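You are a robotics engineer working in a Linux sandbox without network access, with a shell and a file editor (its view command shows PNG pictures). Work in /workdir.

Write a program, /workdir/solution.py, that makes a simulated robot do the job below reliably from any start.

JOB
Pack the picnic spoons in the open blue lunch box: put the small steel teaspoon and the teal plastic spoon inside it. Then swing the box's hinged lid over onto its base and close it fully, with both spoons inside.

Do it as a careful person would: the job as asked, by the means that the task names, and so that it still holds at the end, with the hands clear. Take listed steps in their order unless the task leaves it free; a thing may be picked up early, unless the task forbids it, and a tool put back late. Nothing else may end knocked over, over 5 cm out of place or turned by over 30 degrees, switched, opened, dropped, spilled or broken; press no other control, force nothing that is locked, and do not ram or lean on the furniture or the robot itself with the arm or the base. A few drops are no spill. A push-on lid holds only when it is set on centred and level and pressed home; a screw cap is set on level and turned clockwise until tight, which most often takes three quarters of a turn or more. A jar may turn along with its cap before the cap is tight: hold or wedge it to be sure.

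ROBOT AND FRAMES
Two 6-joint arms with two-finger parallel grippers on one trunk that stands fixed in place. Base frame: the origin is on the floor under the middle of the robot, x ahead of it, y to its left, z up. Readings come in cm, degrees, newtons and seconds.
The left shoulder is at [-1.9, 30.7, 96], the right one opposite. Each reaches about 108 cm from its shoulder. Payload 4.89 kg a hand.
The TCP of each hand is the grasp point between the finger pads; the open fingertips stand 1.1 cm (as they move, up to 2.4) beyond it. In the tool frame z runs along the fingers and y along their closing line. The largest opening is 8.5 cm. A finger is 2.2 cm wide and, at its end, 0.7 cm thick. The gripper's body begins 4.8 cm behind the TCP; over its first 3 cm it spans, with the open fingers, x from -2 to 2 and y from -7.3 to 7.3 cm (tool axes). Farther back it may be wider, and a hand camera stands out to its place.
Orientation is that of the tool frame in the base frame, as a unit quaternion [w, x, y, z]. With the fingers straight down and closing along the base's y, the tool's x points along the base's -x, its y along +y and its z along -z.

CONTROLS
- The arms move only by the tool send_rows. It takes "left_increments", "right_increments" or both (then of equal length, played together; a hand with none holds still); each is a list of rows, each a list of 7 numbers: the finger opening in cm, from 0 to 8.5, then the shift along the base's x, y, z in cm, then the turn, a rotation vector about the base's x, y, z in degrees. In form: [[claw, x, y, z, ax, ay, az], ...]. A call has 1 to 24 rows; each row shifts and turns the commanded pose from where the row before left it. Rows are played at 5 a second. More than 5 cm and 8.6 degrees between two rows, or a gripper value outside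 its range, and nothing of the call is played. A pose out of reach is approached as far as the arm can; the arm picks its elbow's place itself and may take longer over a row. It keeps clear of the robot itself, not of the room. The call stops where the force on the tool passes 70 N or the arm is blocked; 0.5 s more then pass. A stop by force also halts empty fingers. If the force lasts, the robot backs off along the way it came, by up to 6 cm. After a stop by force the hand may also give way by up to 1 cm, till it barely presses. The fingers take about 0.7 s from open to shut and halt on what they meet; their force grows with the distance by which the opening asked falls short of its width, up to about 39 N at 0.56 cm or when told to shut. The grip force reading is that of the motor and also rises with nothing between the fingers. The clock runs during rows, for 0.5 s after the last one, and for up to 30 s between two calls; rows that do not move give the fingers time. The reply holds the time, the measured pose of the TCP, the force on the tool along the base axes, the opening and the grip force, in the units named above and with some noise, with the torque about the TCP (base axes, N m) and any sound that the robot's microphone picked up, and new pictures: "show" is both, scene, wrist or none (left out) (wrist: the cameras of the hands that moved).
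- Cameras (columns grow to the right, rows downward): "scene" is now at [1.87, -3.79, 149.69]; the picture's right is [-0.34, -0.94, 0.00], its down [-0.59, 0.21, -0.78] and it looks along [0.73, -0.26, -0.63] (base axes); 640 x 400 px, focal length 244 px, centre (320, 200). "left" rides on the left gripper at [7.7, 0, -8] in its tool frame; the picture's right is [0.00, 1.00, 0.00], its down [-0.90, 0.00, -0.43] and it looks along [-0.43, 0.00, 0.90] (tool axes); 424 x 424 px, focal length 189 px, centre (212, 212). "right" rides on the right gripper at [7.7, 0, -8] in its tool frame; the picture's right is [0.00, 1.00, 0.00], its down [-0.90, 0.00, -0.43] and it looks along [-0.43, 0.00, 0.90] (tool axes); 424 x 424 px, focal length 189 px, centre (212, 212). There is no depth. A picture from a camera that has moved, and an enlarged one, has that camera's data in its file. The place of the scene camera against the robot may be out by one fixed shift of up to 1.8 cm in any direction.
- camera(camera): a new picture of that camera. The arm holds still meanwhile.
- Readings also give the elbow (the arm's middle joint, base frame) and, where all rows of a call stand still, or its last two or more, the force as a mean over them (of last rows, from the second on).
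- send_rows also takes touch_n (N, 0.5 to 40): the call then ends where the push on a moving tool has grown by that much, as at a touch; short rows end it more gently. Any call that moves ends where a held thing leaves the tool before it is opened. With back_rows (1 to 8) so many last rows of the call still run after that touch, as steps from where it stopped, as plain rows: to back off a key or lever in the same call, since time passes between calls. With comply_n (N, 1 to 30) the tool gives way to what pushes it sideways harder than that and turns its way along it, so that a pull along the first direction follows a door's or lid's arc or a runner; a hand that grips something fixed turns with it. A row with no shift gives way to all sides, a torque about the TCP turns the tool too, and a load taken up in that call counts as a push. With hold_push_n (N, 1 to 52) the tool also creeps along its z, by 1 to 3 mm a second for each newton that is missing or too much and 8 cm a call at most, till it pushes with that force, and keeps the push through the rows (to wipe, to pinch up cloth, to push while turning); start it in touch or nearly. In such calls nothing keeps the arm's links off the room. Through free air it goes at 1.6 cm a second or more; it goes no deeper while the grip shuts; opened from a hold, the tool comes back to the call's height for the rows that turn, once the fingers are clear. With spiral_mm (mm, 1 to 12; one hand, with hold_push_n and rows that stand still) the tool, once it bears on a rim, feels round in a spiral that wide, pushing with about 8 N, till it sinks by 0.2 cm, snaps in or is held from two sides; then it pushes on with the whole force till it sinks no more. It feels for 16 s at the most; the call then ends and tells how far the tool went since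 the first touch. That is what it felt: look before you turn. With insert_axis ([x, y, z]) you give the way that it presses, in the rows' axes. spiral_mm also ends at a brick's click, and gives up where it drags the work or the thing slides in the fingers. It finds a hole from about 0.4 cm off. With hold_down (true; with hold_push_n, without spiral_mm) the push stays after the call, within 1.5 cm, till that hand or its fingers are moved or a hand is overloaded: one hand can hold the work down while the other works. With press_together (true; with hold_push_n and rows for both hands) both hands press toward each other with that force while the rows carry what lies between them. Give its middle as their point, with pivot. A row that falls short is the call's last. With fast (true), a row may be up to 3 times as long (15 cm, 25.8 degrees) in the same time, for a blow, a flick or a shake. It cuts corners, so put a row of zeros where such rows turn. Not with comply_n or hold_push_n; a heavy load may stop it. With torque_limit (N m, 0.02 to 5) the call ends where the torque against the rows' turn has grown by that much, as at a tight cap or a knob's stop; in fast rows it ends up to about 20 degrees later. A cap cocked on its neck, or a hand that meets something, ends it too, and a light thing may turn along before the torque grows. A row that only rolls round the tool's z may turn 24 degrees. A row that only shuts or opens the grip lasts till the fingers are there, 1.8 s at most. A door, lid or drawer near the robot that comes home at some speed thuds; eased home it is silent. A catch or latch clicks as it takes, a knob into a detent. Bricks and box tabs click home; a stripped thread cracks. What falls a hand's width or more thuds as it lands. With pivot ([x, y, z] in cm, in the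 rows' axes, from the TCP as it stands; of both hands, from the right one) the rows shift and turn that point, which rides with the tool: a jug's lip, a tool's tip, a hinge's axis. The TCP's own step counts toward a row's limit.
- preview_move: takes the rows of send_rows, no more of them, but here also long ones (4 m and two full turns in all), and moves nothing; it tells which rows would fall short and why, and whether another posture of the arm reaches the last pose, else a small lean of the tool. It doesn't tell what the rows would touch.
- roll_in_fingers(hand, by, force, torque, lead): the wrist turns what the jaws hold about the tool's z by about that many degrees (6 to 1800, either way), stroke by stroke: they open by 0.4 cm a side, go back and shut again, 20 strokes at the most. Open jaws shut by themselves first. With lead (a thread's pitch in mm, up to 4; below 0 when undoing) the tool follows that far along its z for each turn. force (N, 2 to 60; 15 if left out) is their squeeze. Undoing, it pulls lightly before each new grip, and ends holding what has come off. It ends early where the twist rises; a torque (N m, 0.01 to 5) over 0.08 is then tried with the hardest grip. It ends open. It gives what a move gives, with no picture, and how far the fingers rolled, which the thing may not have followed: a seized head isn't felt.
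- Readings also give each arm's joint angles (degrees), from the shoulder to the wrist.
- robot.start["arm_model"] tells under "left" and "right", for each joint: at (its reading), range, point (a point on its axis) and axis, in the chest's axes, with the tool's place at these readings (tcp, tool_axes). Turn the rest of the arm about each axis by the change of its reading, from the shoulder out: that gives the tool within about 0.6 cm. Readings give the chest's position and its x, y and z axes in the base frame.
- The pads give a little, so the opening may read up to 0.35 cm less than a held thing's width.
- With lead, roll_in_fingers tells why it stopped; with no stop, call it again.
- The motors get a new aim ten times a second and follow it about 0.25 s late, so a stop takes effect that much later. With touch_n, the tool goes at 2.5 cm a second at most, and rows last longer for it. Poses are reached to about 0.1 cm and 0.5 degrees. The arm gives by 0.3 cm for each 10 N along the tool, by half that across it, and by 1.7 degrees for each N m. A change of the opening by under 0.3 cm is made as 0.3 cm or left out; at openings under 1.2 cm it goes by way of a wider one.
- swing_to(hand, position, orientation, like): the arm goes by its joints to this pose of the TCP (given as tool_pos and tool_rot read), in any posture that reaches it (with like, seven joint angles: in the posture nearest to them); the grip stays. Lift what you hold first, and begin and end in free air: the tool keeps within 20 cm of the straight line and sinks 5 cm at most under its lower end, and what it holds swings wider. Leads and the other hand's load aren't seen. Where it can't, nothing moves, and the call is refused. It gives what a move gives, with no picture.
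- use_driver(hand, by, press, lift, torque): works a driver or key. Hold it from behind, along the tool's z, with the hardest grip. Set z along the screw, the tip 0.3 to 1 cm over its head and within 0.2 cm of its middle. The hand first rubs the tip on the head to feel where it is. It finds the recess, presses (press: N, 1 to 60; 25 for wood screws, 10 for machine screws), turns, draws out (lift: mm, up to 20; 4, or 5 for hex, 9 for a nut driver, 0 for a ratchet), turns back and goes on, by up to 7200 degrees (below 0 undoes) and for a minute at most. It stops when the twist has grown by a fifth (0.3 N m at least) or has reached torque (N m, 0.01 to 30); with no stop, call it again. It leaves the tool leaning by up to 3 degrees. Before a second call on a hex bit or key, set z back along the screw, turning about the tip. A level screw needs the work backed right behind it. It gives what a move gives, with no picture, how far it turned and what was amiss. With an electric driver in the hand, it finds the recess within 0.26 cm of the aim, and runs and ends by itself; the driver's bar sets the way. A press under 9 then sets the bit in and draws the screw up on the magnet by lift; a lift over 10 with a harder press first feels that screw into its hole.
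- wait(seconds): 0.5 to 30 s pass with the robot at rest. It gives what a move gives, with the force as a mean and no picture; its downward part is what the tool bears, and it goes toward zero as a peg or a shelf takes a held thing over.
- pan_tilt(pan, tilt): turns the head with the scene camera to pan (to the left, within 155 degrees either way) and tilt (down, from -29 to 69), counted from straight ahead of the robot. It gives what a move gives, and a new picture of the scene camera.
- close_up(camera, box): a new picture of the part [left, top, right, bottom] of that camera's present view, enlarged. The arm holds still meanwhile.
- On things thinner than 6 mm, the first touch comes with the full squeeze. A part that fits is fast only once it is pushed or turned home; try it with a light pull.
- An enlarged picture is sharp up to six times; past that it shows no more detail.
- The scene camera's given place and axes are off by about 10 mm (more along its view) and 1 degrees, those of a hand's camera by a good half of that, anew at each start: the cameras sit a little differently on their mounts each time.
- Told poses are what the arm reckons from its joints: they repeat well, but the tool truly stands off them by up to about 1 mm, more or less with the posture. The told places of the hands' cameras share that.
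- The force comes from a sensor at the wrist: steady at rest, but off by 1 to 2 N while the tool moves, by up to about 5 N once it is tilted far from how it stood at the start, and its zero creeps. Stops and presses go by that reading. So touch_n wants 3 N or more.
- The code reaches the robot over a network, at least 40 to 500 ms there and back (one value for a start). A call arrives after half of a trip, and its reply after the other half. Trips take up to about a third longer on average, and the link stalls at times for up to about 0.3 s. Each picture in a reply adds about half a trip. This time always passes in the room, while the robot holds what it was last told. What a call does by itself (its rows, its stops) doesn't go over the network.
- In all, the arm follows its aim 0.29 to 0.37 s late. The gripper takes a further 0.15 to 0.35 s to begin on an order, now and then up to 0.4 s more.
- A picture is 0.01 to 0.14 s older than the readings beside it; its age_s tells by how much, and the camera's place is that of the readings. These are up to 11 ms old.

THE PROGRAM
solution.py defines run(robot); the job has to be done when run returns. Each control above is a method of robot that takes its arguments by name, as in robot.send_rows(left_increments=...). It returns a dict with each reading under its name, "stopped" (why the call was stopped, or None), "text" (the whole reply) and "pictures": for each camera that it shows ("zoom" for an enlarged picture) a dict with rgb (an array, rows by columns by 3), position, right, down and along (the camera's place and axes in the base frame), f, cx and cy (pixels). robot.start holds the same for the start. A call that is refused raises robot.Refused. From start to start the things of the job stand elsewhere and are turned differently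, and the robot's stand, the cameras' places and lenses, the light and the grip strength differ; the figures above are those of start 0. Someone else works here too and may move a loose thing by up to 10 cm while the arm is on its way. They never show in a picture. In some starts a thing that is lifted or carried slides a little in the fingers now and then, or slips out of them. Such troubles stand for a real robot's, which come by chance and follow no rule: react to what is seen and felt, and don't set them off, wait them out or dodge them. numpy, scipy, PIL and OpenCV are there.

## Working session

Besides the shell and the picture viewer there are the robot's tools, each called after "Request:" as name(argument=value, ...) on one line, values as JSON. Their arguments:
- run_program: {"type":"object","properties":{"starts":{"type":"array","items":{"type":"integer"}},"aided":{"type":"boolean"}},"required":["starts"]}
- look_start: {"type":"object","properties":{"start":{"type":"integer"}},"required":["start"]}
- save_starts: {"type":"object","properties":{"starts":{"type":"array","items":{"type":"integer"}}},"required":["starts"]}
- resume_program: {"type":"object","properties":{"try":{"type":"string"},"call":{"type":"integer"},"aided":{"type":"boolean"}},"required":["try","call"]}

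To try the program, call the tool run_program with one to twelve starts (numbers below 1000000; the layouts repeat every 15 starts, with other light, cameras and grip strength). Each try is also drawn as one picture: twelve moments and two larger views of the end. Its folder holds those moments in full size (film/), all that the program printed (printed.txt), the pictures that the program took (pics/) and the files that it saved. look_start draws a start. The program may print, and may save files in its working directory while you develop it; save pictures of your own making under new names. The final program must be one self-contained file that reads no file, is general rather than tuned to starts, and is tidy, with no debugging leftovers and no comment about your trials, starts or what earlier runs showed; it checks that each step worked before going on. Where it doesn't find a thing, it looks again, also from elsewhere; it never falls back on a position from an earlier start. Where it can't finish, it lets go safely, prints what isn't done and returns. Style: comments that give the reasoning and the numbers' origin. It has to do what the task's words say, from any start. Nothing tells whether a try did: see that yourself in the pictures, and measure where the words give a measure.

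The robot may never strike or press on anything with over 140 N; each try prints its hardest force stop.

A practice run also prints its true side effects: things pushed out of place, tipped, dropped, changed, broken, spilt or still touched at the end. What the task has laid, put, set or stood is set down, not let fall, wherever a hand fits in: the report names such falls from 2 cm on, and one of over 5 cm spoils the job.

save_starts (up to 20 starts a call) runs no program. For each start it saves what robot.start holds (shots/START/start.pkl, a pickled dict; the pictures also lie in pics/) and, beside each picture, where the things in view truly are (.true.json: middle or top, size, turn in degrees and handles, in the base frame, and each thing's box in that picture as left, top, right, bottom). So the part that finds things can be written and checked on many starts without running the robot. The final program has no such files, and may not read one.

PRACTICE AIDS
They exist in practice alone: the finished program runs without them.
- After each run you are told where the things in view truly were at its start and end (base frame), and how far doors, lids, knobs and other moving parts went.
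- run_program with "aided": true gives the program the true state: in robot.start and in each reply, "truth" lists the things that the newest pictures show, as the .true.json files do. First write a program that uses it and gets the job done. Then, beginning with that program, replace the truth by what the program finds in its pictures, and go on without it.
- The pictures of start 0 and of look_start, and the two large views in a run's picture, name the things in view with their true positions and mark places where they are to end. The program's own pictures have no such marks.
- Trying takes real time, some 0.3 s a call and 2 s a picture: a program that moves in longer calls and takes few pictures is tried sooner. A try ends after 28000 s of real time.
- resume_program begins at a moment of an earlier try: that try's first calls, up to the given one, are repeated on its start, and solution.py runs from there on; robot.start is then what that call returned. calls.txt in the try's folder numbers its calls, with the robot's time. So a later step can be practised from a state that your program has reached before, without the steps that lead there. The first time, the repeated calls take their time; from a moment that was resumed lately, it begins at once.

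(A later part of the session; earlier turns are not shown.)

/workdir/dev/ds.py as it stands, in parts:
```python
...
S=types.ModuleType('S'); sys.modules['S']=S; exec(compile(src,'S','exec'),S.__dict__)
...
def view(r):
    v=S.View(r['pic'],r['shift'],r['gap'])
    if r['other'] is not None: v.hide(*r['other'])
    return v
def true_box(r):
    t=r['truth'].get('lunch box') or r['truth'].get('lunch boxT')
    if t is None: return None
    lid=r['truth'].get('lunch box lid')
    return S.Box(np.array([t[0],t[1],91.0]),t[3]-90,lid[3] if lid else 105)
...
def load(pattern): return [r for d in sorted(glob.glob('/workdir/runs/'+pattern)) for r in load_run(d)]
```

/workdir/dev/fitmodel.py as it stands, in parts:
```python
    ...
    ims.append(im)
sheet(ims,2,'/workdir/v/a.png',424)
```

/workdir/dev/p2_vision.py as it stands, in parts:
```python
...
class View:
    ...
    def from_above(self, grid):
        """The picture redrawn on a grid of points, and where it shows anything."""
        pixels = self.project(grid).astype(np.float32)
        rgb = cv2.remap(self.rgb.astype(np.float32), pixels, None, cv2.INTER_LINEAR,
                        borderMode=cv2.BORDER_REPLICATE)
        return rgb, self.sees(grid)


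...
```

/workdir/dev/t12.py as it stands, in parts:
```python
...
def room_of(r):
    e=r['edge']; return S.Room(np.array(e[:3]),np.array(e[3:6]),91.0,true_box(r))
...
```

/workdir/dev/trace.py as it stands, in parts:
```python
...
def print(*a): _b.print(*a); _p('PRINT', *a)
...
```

View /workdir/runs/020_start42/film.png

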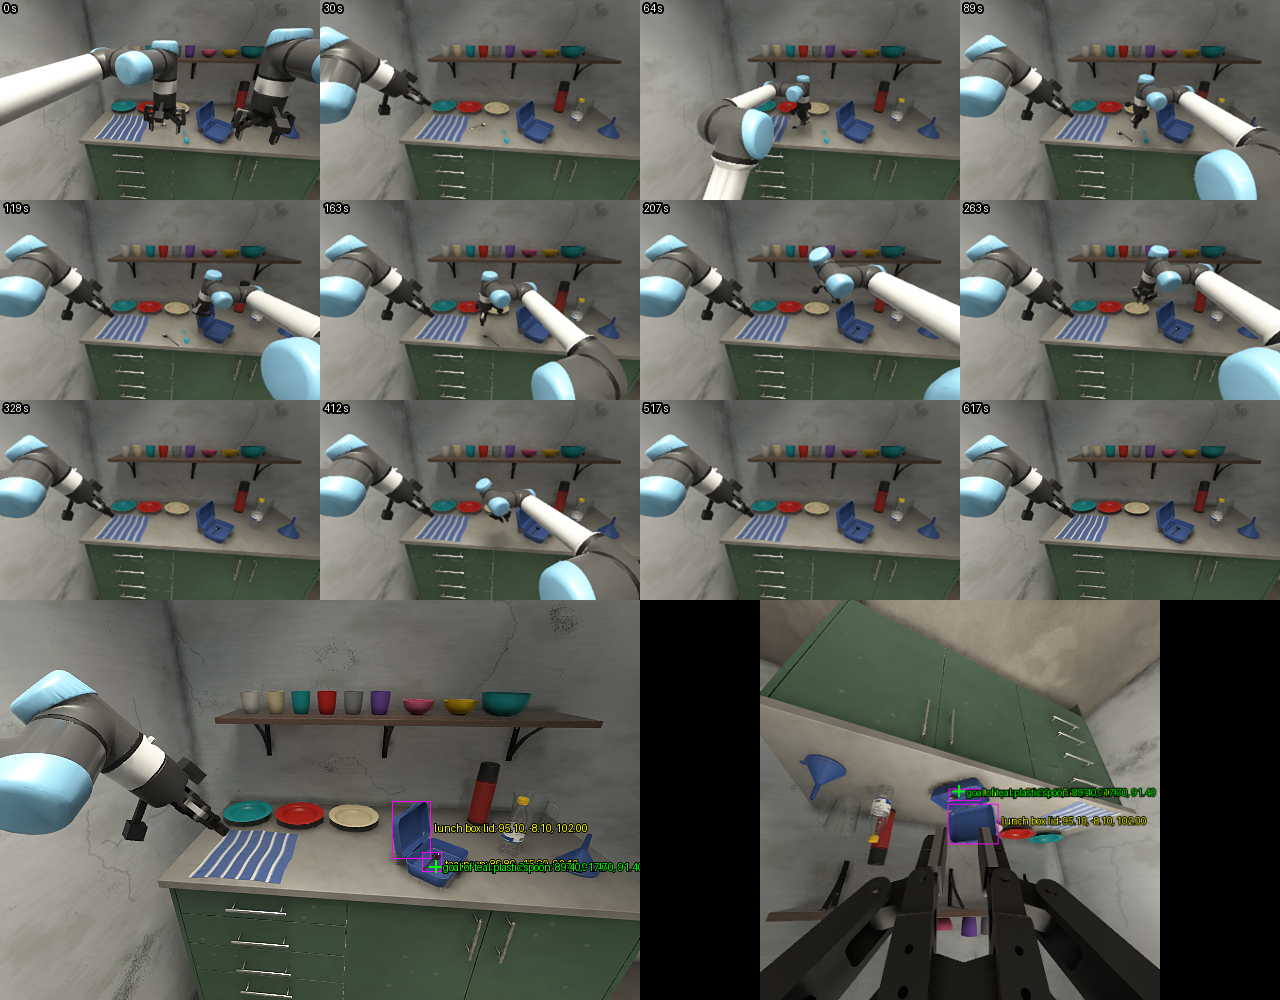

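View /workdir/runs/020_start40/film.png

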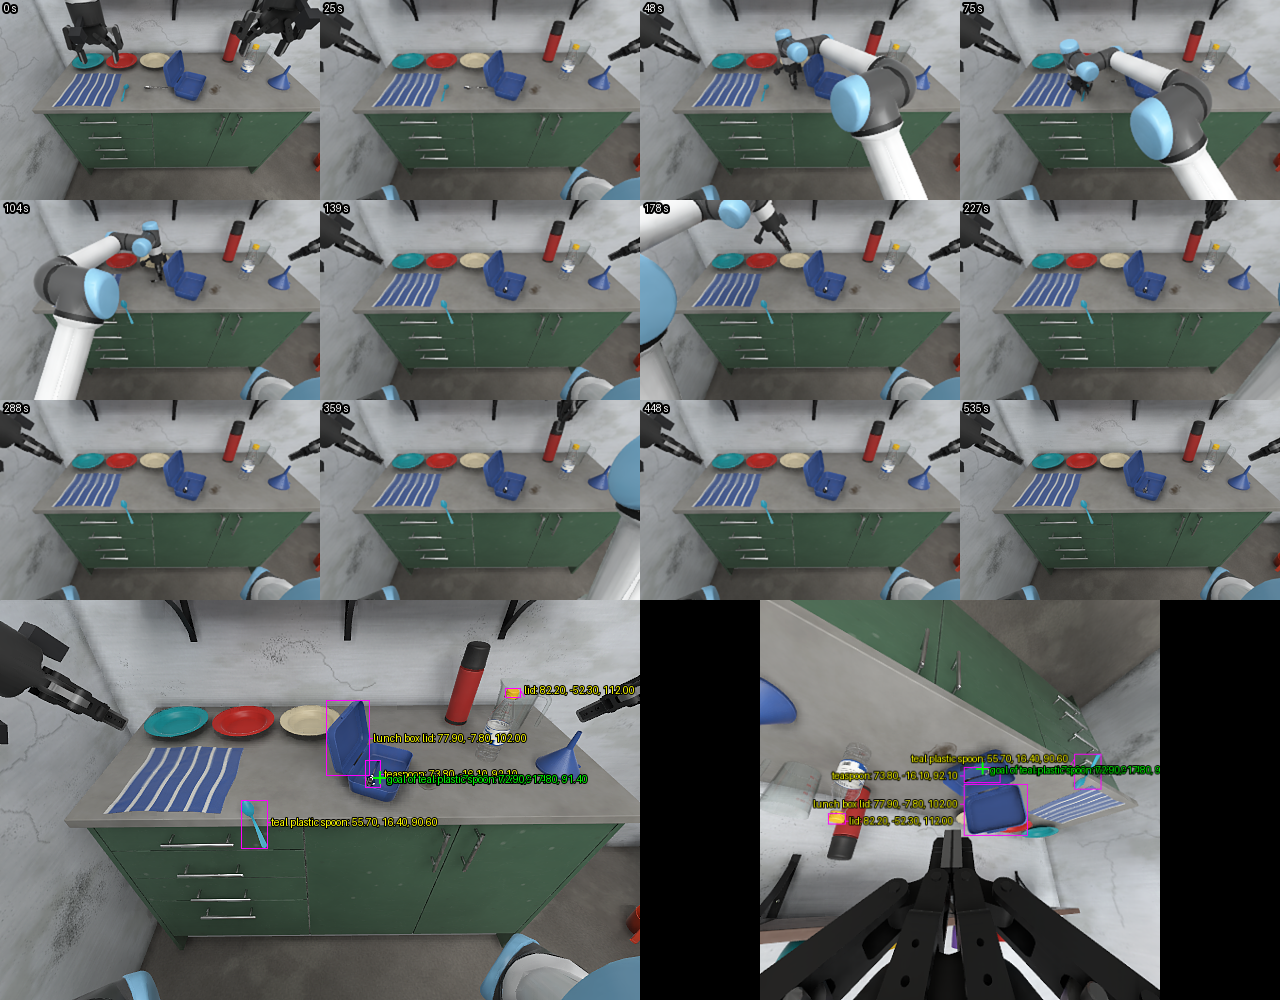

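```bash
cd /workdir/dev; cat > t22.py <<'EOF'
# how far a slipped spoon ends from where it was held, and how far held spoons sag
import re,glob,numpy as np
num=r'(-?[\d.]+)'
sag=[]
for f in sorted(glob.glob('/workdir/runs/0*/trace.txt')):
    run=f.split('/')[3]
    if run[:3] in('014','015','016','017','018'): continue
    L=open(f).read().splitlines(); ev=[]
    for l in L:
        m=re.match(r'\s+#(\d+) t'+num+r' (\w) n(\d+) \['+num+', '+num+', '+num+r'\] Fz '+num+' gap '+num+'(.*)',l)
        if m: ev.append(dict(n=int(m[1]),t=float(m[2]),h=m[3],p=np.array([float(m[i]) for i in(5,6,7)]),gap=float(m[9]),s=m[10],T=dict(ev[-1]['T']) if ev else {}))
        m=re.match(r'\s+TRUE (teaspoon|teal plastic spoon) \['+num+', '+num+', '+num+r'\] '+num+' '+num,l)
        if m and ev: ev[-1]['T'][m[1][:4]]=np.array([float(m[i]) for i in range(2,7)])
    held=None
    for i,e in enumerate(ev):
        if held is None and 0.3<e['gap']<1.6 and e['T']:
            k=min(e['T'],key=lambda k:np.linalg.norm(e['T'][k][:2]-e['p'][:2]))
            if np.linalg.norm(e['T'][k][:2]-e['p'][:2])<6: held=(k,i); worst=0; low=0
        elif held:
            k,i0=held
            if e['gap']<0.25:
                a=ev[i-1]; end=ev[min(i+1,len(ev)-1)]['T'][k]
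                # distance from the segment that the spoon's middle would have covered
                s0=a['T'][k][:2]; s1=s0+e['p'][:2]-a['p'][:2]; u=np.linspace(s0,s1,30); d=np.linalg.norm(u-end[:2],axis=1)
                print(run,k,'height %.0f-%.0f'%(a['T'][k][2]-91.7,a['T'][k][2]-91.7+e['p'][2]-a['p'][2]),'off its way %.1f'%d.min(),'from',a['T'][k],'to',end); held=None
            elif e['gap']>1.8: sag.append((worst,low,run,k)); held=None
            elif e['p'][2]>97:
                worst=max(worst,e['T'][k][4] if e['T'][k][4]<90 else 180-e['T'][k][4]); low=max(low,(e['p'][2]-e['T'][k][2])-(ev[i0]['p'][2]-ev[i0]['T'][k][2]))
print(len(sag)); 
for s in sorted(sag,reverse=True)[:16]: print(s[0],round(s[1],1),*s[2:])
EOF
python3 t22.py; cat tp.py
```

```text
009_start5 teas height 0-5 off its way 0.8 from [ 78.4   6.6  91.7 -35.    1. ] to [ 77.8   7.1  91.7 -33.   18. ]
009_start6 teal height 0-4 off its way 1.3 from [ 74.1  13.6  91.7 -62.    1. ] to [ 73.6  15.2  91.7 -65.    5. ]
009_start7 teas height 0-6 off its way 1.4 from [ 81.8   1.2  91.7 165.    0. ] to [ 83.1   0.8  91.7 175.   13. ]
010_start10 teal height 6-13 off its way 4.6 from [68.9 19.4 97.3 -4.   0. ] to [63.6 17.  91.7 -5.   0. ]
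010_start10 teas height 0-5 off its way 0.9 from [73.2  1.7 91.7 93.   0. ] to [72.9  0.8 91.7 94.  13. ]
010_start11 teas height 0-6 off its way 2.8 from [  78.2   20.5   91.7 -178.     0. ] to [  81.    20.6   91.7 -176.     5. ]
010_start11 teal height 6-3 off its way 1.1 from [ 64.2  29.5  97.3 -75.    3. ] to [ 63.    9.3  91.7 -90.    5. ]
010_start13 teal height 0-6 off its way 1.1 from [ 65.7  30.6  91.7 -80.    1. ] to [ 65.5  31.7  91.7 -82.    0. ]
011_start10 teas height 0-5 off its way 0.6 from [73.6  1.9 91.7 95.  14. ] to [73.5  1.3 91.7 96.   5. ]
013_start30 teal height 7-7 off its way 4.0 from [  59.5   21.1   98.9 -128.     1. ] to [  66.2    8.8   91.7 -101.     3. ]
013_start30 teas height 7-7 off its way 1.1 from [ 66.9  -1.5  99.  -98.   13. ] to [ 68.4 -17.7  94.7 -69.   28. ]
013_start32 teal height 0-6 off its way 1.4 from [ 65.2  -0.7  91.7 179.    1. ] to [  66.4    0.    91.7 -173.     4. ]
013_start32 teal height 0-6 off its way 0.7 from [ 6.64e+01 -1.00e-01  9.17e+01 -1.74e+02  4.00e+00] to [  67.1    0.    91.7 -173.     3. ]
013_start49 teas height 7-7 off its way 2.6 from [  84.9    8.1   99.  -107.     8. ] to [ 85.6  12.4  91.7 -88.   18. ]
013_start49 teas height 0-4 off its way 0.1 from [90.1 12.3 91.7 11.   5. ] to [89.7 12.4 91.7  9.  13. ]
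020_start40 teal height 7-10 off its way 11.1 from [68.7 19.8 98.9 -4.   4. ] to [55.7 16.4 90.6 27.  15. ]
020_start42 teas height 0-7 off its way 3.6 from [78.2 16.  91.7 58.   7. ] to [75.6 12.3 91.7 56.   0. ]
020_start42 teal height 7-13 off its way 52.4 from [  80.1    3.5   99.  -168.     4. ] to [ 26.8 -24.2   0.7 -96.    0. ]
020_start44 teal height 0-5 off its way 0.7 from [  74.3   15.4   91.7 -150.     1. ] to [  75.    15.7   91.7 -150.     0. ]
106
90.0 0.1 010_start9 teas
89.0 0 010_start9 teas
87.0 0.0 013_start49 teas
38.0 1.0 009_start1 teas
30.0 0 009_start3 teas
28.0 0 020_start40 teas
27.0 0 013_start27 teas
25.0 0.7 009_start6 teal
23.0 0.0 010_start11 teas
21.0 0.0 020_start39 teas
20.0 0 013_start33 teas
20.0 0 013_start31 teas
19.0 0 013_start28 teas
19.0 0 009_start2 teas
18.0 0 013_start27 teas
18.0 0 010_start10 teas
from ds import *
import time,json
np.set_printoptions(precision=0,suppress=True)
E={0:(53.5,2.9),1:(56.7,7),2:(52.7,1.8),3:(65.3,4.9),4:(78.6,-3.5),5:(58.9,4.3),6:(53.7,2.1),7:(60.4,1.6),8:(53.8,-1.3),9:(58.3,6.5),10:(55.2,-.3),11:(58.7,3.8),12:(72,0),13:(56.6,-1.2),14:(55.6,-3.1)}
def layout(s):
    T={t['name']:t for t in json.load(open(f'../shots/{s}/pics/000_scene.true.json'))['things']}
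    lid=T['lunch box lid']; piv=np.array(lid['pivot']); fr=S.unit((piv-lid['centre'])*[1,1,0])
    o=piv+7*fr; o[2]=91
    room=S.Room(np.array([E[s][0],0,91]),S.heading(E[s][1]),91.,S.Box(o,float(S.angle_of(fr))),np.array(T['lid']['centre']) if 'lid' in T else None)
    return room,[S.Spoon(k,np.array(T[n]['centre']),T[n]['yaw']) for k,n in((S.STEEL,'teaspoon'),(S.TEAL,'teal plastic spoon'))]
def carry(P,m,x):
    g=m.grasp; a=S.backed_off(g.pose(x,m.pick_roll,0.8),S.CARRY_HEIGHT)
    c,r,y=P.placing_in_box(g,x); b=S.shifted(g.pose(y,r,0.8),(S.CARRY_HEIGHT-.4)*S.UP)
    o=S.other(g.hand); bes=S.arm_at(o,S.PARKED[o],S.hand_balls(0))[1:]; t=time.process_time()
    try: w=P.route(g.hand,a,b,g.balls(),bes,True)
    except S.Setback: return 'NOWAY'
    w=np.vstack([a,w]); d=np.vstack([np.linspace(p,q,12) for p,q in zip(w,w[1:])])
    return f'r{r} len{S.stride(w[:-1],w[1:]).sum():.0f}/{S.stride(a,b):.0f} up{w[:,2].max()-max(a[2],b[2]):.1f} dep{P.room.depth(w[:,:3]).min():.0f} cl{P.clearance(g.hand,d,g.balls(),bes).min():.1f} {time.process_time()-t:.1f}s'
if __name__=='__main__':
  for s in range(15):
    room,sp=layout(s); P=S.Planner(room); out=f'{s}:'
    for x in sp:
        m=P.into_box(x)
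        out+=f' | {m.cost:.0f} {m.grasp.hand[0]} at{m.grasp.at} f{m.grasp.flip} p{m.grasp.pitch} r{m.pick_roll} '+carry(P,m,x) if m else ' | none'
    print(out)
```

```bash
cd /workdir/dev; cat > t23.py <<'EOF'
# the held spoon in the hand: at the grip, on the way, and at touch-down
import re,glob,numpy as np
num=r'(-?[\d.]+)'; rows=[]
for f in sorted(glob.glob('/workdir/runs/0*/trace.txt')):
    run=f.split('/')[3]
    if run[:3] in('014','015','016','017','018'): continue
    L=open(f).read().splitlines(); ev=[]
    for l in L:
        m=re.match(r'\s+#(\d+) t'+num+r' (\w) n(\d+) \['+num+', '+num+', '+num+r'\] Fz '+num+' gap '+num+'(.*)',l)
        if m: ev.append(dict(n=int(m[1]),t=float(m[2]),h=m[3],p=np.array([float(m[i]) for i in(5,6,7)]),gap=float(m[9]),s=m[10],T=dict(ev[-1]['T']) if ev else {}))
        m=re.match(r'\s+TRUE (teaspoon|teal plastic spoon) \['+num+', '+num+', '+num+r'\] '+num+' '+num,l)
        if m and ev: ev[-1]['T'][m[1][:4]]=np.array([float(m[i]) for i in range(2,7)])
    held=None
    for i,e in enumerate(ev):
        if held is None and 0.3<e['gap']<1.6 and e['T']:
            k=min(e['T'],key=lambda k:np.linalg.norm(e['T'][k][:2]-e['p'][:2]))
            if np.linalg.norm(e['T'][k][:2]-e['p'][:2])<6: held=(k,i)
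        elif held:
            k,i0=held
            if e['gap']<0.25: held=None
            elif e['gap']>1.8:
                E=ev[i0:i-1]
                rows.append((E[-1]['p'][2]-E[0]['p'][2],run,k,[int(x['T'][k][4]) for x in E],[round(float(x['p'][2]-x['T'][k][2]),1) for x in E],[round(float(np.linalg.norm(x['p'][:2]-x['T'][k][:2])),1) for x in E])); held=None
for k in('teal','teas'):
    R=sorted([r for r in rows if r[2]==k],reverse=True); print(k,len(R),np.percentile([r[0] for r in R],[0,25,50,75,90,100]).round(2))
    for r in R[:6]: print('  %.2f'%r[0],*r[1:])
    print(' by change of tilt in the lift')
    for r in sorted(R,key=lambda r:-abs(r[3][1]-r[3][0]))[:6]: print('  %.2f'%r[0],*r[1:])
EOF
python3 t23.py; python3 tp.py
```

```text
teal 52 [-0.04  0.4   0.45  0.49  2.7   5.73]
  5.73 009_start2 teal [0, 0, 12, 12, 12, 12, 12, 7, 13] [1.8, 2.0, 1.8, 1.8, 1.9, 1.8, 2.0, 1.7, 1.9] [1.5, 1.4, 1.5, 1.5, 1.4, 1.4, 1.3, 1.7, 1.5]
  5.63 009_start3 teal [2, 2, 7, 6] [1.8, 1.8, 1.8, 1.8] [1.4, 1.4, 1.4, 1.5]
  5.57 009_start6 teal [5, 5, 17, 25, 7, 7] [2.0, 2.0, 1.3, 2.6, 1.9, 1.9] [2.0, 2.1, 2.5, 1.2, 2.1, 2.1]
  5.55 008_start0 teal [3, 3, 9, 9] [2.0, 2.0, 2.0, 2.0] [1.5, 1.4, 1.3, 1.2]
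  2.93 009_start2 teal [0, 0, 0] [1.8, 1.8, 1.8] [1.5, 1.5, 1.5]
  2.92 009_start3 teal [1, 1, 1] [1.8, 1.8, 1.8] [1.5, 1.5, 1.6]
 by change of tilt in the lift
  0.69 011_start13 teal [3, 8, 12, 13, 14, 12] [1.8, 2.6, 2.4, 2.4, 2.4, 2.1] [1.6, 1.6, 1.6, 1.4, 1.4, 1.4]
  0.51 020_start44 teal [3, 1, 12, 12, 12] [1.8, 1.8, 1.7, 1.8, 1.8] [1.5, 1.5, 1.5, 1.5, 1.5]
  0.48 013_start29 teal [2, 1, 11, 11, 11] [1.8, 1.8, 1.8, 1.7, 1.7] [1.6, 1.6, 1.5, 1.5, 1.5]
  0.43 011_start4 teal [1, 0, 12, 12] [2.0, 2.0, 1.9, 2.0] [2.3, 2.2, 2.3, 2.3]
  5.73 009_start2 teal [0, 0, 12, 12, 12, 12, 12, 7, 13] [1.8, 2.0, 1.8, 1.8, 1.9, 1.8, 2.0, 1.7, 1.9] [1.5, 1.4, 1.5, 1.5, 1.4, 1.4, 1.3, 1.7, 1.5]
  5.63 009_start3 teal [2, 2, 7, 6] [1.8, 1.8, 1.8, 1.8] [1.4, 1.4, 1.4, 1.5]
teas 54 [-0.03  0.01  0.42  0.47  0.51  6.54]
  6.54 009_start1 teas [0, 0, 12, 12, 24, 23, 23, 21, 22, 22, 22, 21, 21, 23, 32, 28, 38, 27, 24, 23, 23, 24, 24, 23, 23] [1.7, 1.8, 1.7, 1.7, 2.4, 2.4, 2.4, 2.5, 2.4, 2.5, 2.4, 2.4, 2.4, 2.4, 2.6, 2.5, 2.7, 2.6, 2.5, 2.5, 2.4, 1.8, 1.8, 1.8, 1.8] [1.3, 1.4, 1.4, 1.3, 1.3, 1.2, 1.2, 1.4, 1.3, 1.3, 1.3, 1.3, 1.3, 1.3, 1.0, 1.2, 0.6, 1.1, 1.0, 1.0, 1.0, 1.0, 1.0, 1.0, 1.0]
  5.75 009_start6 teas [6, 6, 11, 18, 18, 18] [1.7, 1.7, 1.3, 1.6, 1.6, 1.7] [1.7, 1.7, 2.0, 1.8, 1.8, 1.8]
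  5.65 009_start3 teas [18, 18, 30, 30] [1.8, 1.7, 1.8, 1.7] [1.5, 1.6, 1.6, 1.6]
  5.64 009_start2 teas [1, 1, 19, 14, 14] [1.8, 1.8, 1.2, 1.7, 1.8] [1.4, 1.5, 1.9, 1.5, 1.5]
  5.63 008_start0 teas [4, 4, 16, 17] [1.8, 1.8, 2.0, 1.9] [1.6, 1.6, 1.2, 1.1]
  0.51 013_start32 teas [2, 2, 10, 10] [1.8, 1.8, 1.8, 1.8] [1.1, 1.0, 1.2, 1.2]
 by change of tilt in the lift
  -0.01 013_start27 teas [11, 15, 15, 15, 15, 15] [1.8, 1.8, 1.7, 1.8, 1.7, 1.8] [1.4, 1.4, 1.5, 1.5, 1.5, 1.4]
  0.40 011_start5 teas [1, 3, 11, 11] [1.8, 1.8, 1.7, 1.7] [1.5, 1.5, 1.5, 1.5]
  0.49 010_start14 teas [3, 4, 8, 8] [1.9, 1.8, 1.9, 1.8] [3.3, 3.3, 3.3, 3.3]
  6.54 009_start1 teas [0, 0, 12, 12, 24, 23, 23, 21, 22, 22, 22, 21, 21, 23, 32, 28, 38, 27, 24, 23, 23, 24, 24, 23, 23] [1.7, 1.8, 1.7, 1.7, 2.4, 2.4, 2.4, 2.5, 2.4, 2.5, 2.4, 2.4, 2.4, 2.4, 2.6, 2.5, 2.7, 2.6, 2.5, 2.5, 2.4, 1.8, 1.8, 1.8, 1.8] [1.3, 1.4, 1.4, 1.3, 1.3, 1.2, 1.2, 1.4, 1.3, 1.3, 1.3, 1.3, 1.3, 1.3, 1.0, 1.2, 0.6, 1.1, 1.0, 1.0, 1.0, 1.0, 1.0, 1.0, 1.0]
  5.75 009_start6 teas [6, 6, 11, 18, 18, 18] [1.7, 1.7, 1.3, 1.6, 1.6, 1.7] [1.7, 1.7, 2.0, 1.8, 1.8, 1.8]
  5.65 009_start3 teas [18, 18, 30, 30] [1.8, 1.7, 1.8, 1.7] [1.5, 1.6, 1.6, 1.6]
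0: | 12 r at-1.5 f180 p0 r0 r12 len26/25 up2.3 dep13 cl1.8 0.9s | 15 r at-1.5 f180 p0 r0 r-8 len51/50 up2.6 dep7 cl1.3 0.8s
1: | 11 l at-1.5 f180 p0 r0 r-12 len30/29 up2.0 dep9 cl1.6 0.8s | 10 l at-1.5 f180 p0 r0 r12 len37/35 up1.6 dep10 cl1.3 0.7s
2: | 11 r at-1.5 f180 p0 r0 r-12 len44/38 up3.6 dep5 cl1.1 0.8s | 43 r at-1.5 f180 p-20 r0 r-12 len67/58 up7.0 dep11 cl1.6 0.7s
3: | 12 r at-1.5 f180 p0 r0 r-12 len31/29 up2.0 dep7 cl1.6 0.8s | 27 l at-1.5 f180 p10 r0 r-12 len47/44 up2.6 dep9 cl1.5 0.8s
4: | none | 76 l at-1.5 f0 p-30 r0 r-12 len51/37 up1.4 dep-8 cl1.0 0.8s
5: | 23 r at-1.5 f180 p10 r0 r-12 len36/27 up2.6 dep12 cl1.8 0.7s | 43 r at-1.5 f180 p-20 r0 r-12 len52/47 up2.3 dep11 cl1.6 0.8s
6: | 11 r at-1.5 f180 p0 r0 r12 len34/32 up2.6 dep5 cl2.0 0.7s | 23 l at-1.5 f180 p10 r0 r-12 len68/56 up5.7 dep17 cl2.6 0.7s
7: | 24 r at-1.5 f180 p-10 r0 r12 len28/26 up2.0 dep9 cl1.6 0.8s | 17 l at-1.5 f180 p0 r0 r12 len46/43 up2.0 dep11 cl1.4 0.7s
8: | 11 r at-1.5 f180 p0 r0 r12 len37/32 up1.9 dep9 cl2.1 0.8s | 11 r at-1.5 f180 p0 r0 r12 len44/41 up1.7 dep14 cl1.0 0.8s
9: | 53 r at-1.5 f180 p0 r8 r-12 len65/22 up24.3 dep7 cl0.8 1.2s | 15 l at-1.5 f180 p0 r0 r-8 len42/31 up2.1 dep19 cl0.8 0.8s
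10: | 36 l at0 f180 p-10 r0 r12 len58/23 up4.6 dep5 cl0.4 1.2s | 22 r at-1.5 f180 p10 r0 r12 len52/39 up7.0 dep1 cl1.3 0.7s
11: | 25 l at-1.5 f180 p0 r0 r-20 len46/44 up1.3 dep15 cl1.3 0.8s | 48 r at0 f180 p-20 r0 r12 len52/50 up1.6 dep8 cl1.2 0.7s
12: | 79 l at-3 f0 p-30 r0 r12 len57/45 up7.0 dep1 cl2.2 0.8s | 29 r at-1.5 f180 p-10 r0 r-8 len35/26 up6.0 dep4 cl0.9 0.7s
13: | 12 l at-1.5 f180 p0 r0 r-12 len38/35 up2.6 dep2 cl2.0 0.7s | 34 l at-1.5 f180 p10 r0 r0 len69/57 up3.6 dep8 cl1.3 0.7s
14: | 40 r at-3 f0 p-10 r0 r12 len48/17 up6.3 dep-3 cl1.7 0.8s | 12 l at-1.5 f180 p0 r0 r12 len43/36 up2.3 dep7 cl1.2 0.8s
```

```bash
cd /workdir/dev; mkdir -p bak2; cp p?_*.py bak2/; cat ds.py | head -30; python3 - <<'EOF'
import json,numpy as np,sys
sys.argv=['x']
from tp import *
# how far back do the plates begin, in each layout?
import pickle,glob
for s in (0,4,9,12):
    T=json.load(open(f'../shots/{s}/pics/000_scene.true.json'))['things']
    print(s,[t['name'] for t in T])
EOF
python3 - <<'EOF'
import sys; sys.path.insert(0,'/workdir/dev')
from ds import *
from t12 import room_of
import cv2
ims=[]
for run in ('020_start39','020_start40','020_start42','020_start44','020_start64','020_start43'):
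    R=[r for r in load(run) if r['edge'] is not None and true_box(r) is not None and r['step']=='search'][:1]
    r=R[0]; v=view(r); room=room_of(r)
    d,y=np.meshgrid(np.arange(60,-5,-0.25),np.arange(60,-45,-0.25),indexing='ij')
    g=room.edge*[1,1,0]+d[...,None]*room.inward+y[...,None]*np.cross(S.UP,room.inward)+[0,0,92]
    im,seen=v.from_above(g); im=(im*seen[...,None]).clip(0,255).astype(np.uint8).copy()
    for k in (0,10,20,30,40): cv2.line(im,(0,(60-k)*4),(30,(60-k)*4),(255,255,0),1); cv2.putText(im,str(k),(32,(60-k)*4),0,0.35,(255,255,0))
    im[120,::4]=255
    ims.append(im)
cv2.imwrite('/workdir/v/a.png',np.vstack([np.hstack(ims[:3]),np.hstack(ims[3:])])[...,::-1])
EOF
```

```text
"""Dataset of hand views with truth, rebuilt from run folders."""
import re, glob, json, os, pickle, numpy as np
from PIL import Image
src=''.join(open(f'/workdir/dev/{p}').read() for p in ('p0_head.py','p1_things.py','p2_vision.py','p3_arm.py','p4_plan.py','p5_job.py'))
import types, sys
S=types.ModuleType('S'); sys.modules['S']=S; exec(compile(src,'S','exec'),S.__dict__)
num=r'-?\d+\.?\d*(?:e-?\d+)?'
def nums(s): return [float(x) for x in re.findall(num,s)]
def load_run(d):
    if os.path.exists(d+'/views.pkl'):
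        out=[]
        with open(d+'/views.pkl','rb') as f:
            while True:
                try: out.append(pickle.load(f))
                except EOFError: break
        for r in out: r['run']=os.path.basename(d)
        return out
    pics=[p for p in sorted(glob.glob(d+'/pics/*.png')) if not os.path.basename(p).startswith('000')]
    L=open(d+'/trace.txt').read().split('\n')
    truth={}; mount={}; gap={'left':8.5,'right':8.5}; out=[]; k=0; step=''; edge=None; cur=None
    for l in L:
        m=re.match(r'\s+#(\d+) (.*)',l)
        if m:
            if cur is not None: cur['truth']=dict(truth); cur=None
            if m[2].startswith('camera'):
                h=m[2].split()[1]; p=pics[k]; k+=1; assert h in p,(p,l)
                j=json.load(open(p[:-3]+'json')); pic={a:np.array(b) if isinstance(b,list) else b for a,b in j.items()}
                pic['rgb']=np.array(Image.open(p).convert('RGB'))
                R=np.array([pic['right'],pic['down'],pic['along']]).T@S.CAMERA_AXES
                last=h
0 ['teaspoon', 'lunch box', 'teal plastic spoon', 'lunch box lid', 'lid', 'lunch box']
4 ['teaspoon', 'lunch box', 'teal plastic spoon', 'lunch box lid']
9 ['teaspoon', 'lunch box', 'teal plastic spoon', 'lunch box lid']
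12 ['teaspoon', 'lunch box', 'teal plastic spoon', 'lunch box lid']
```

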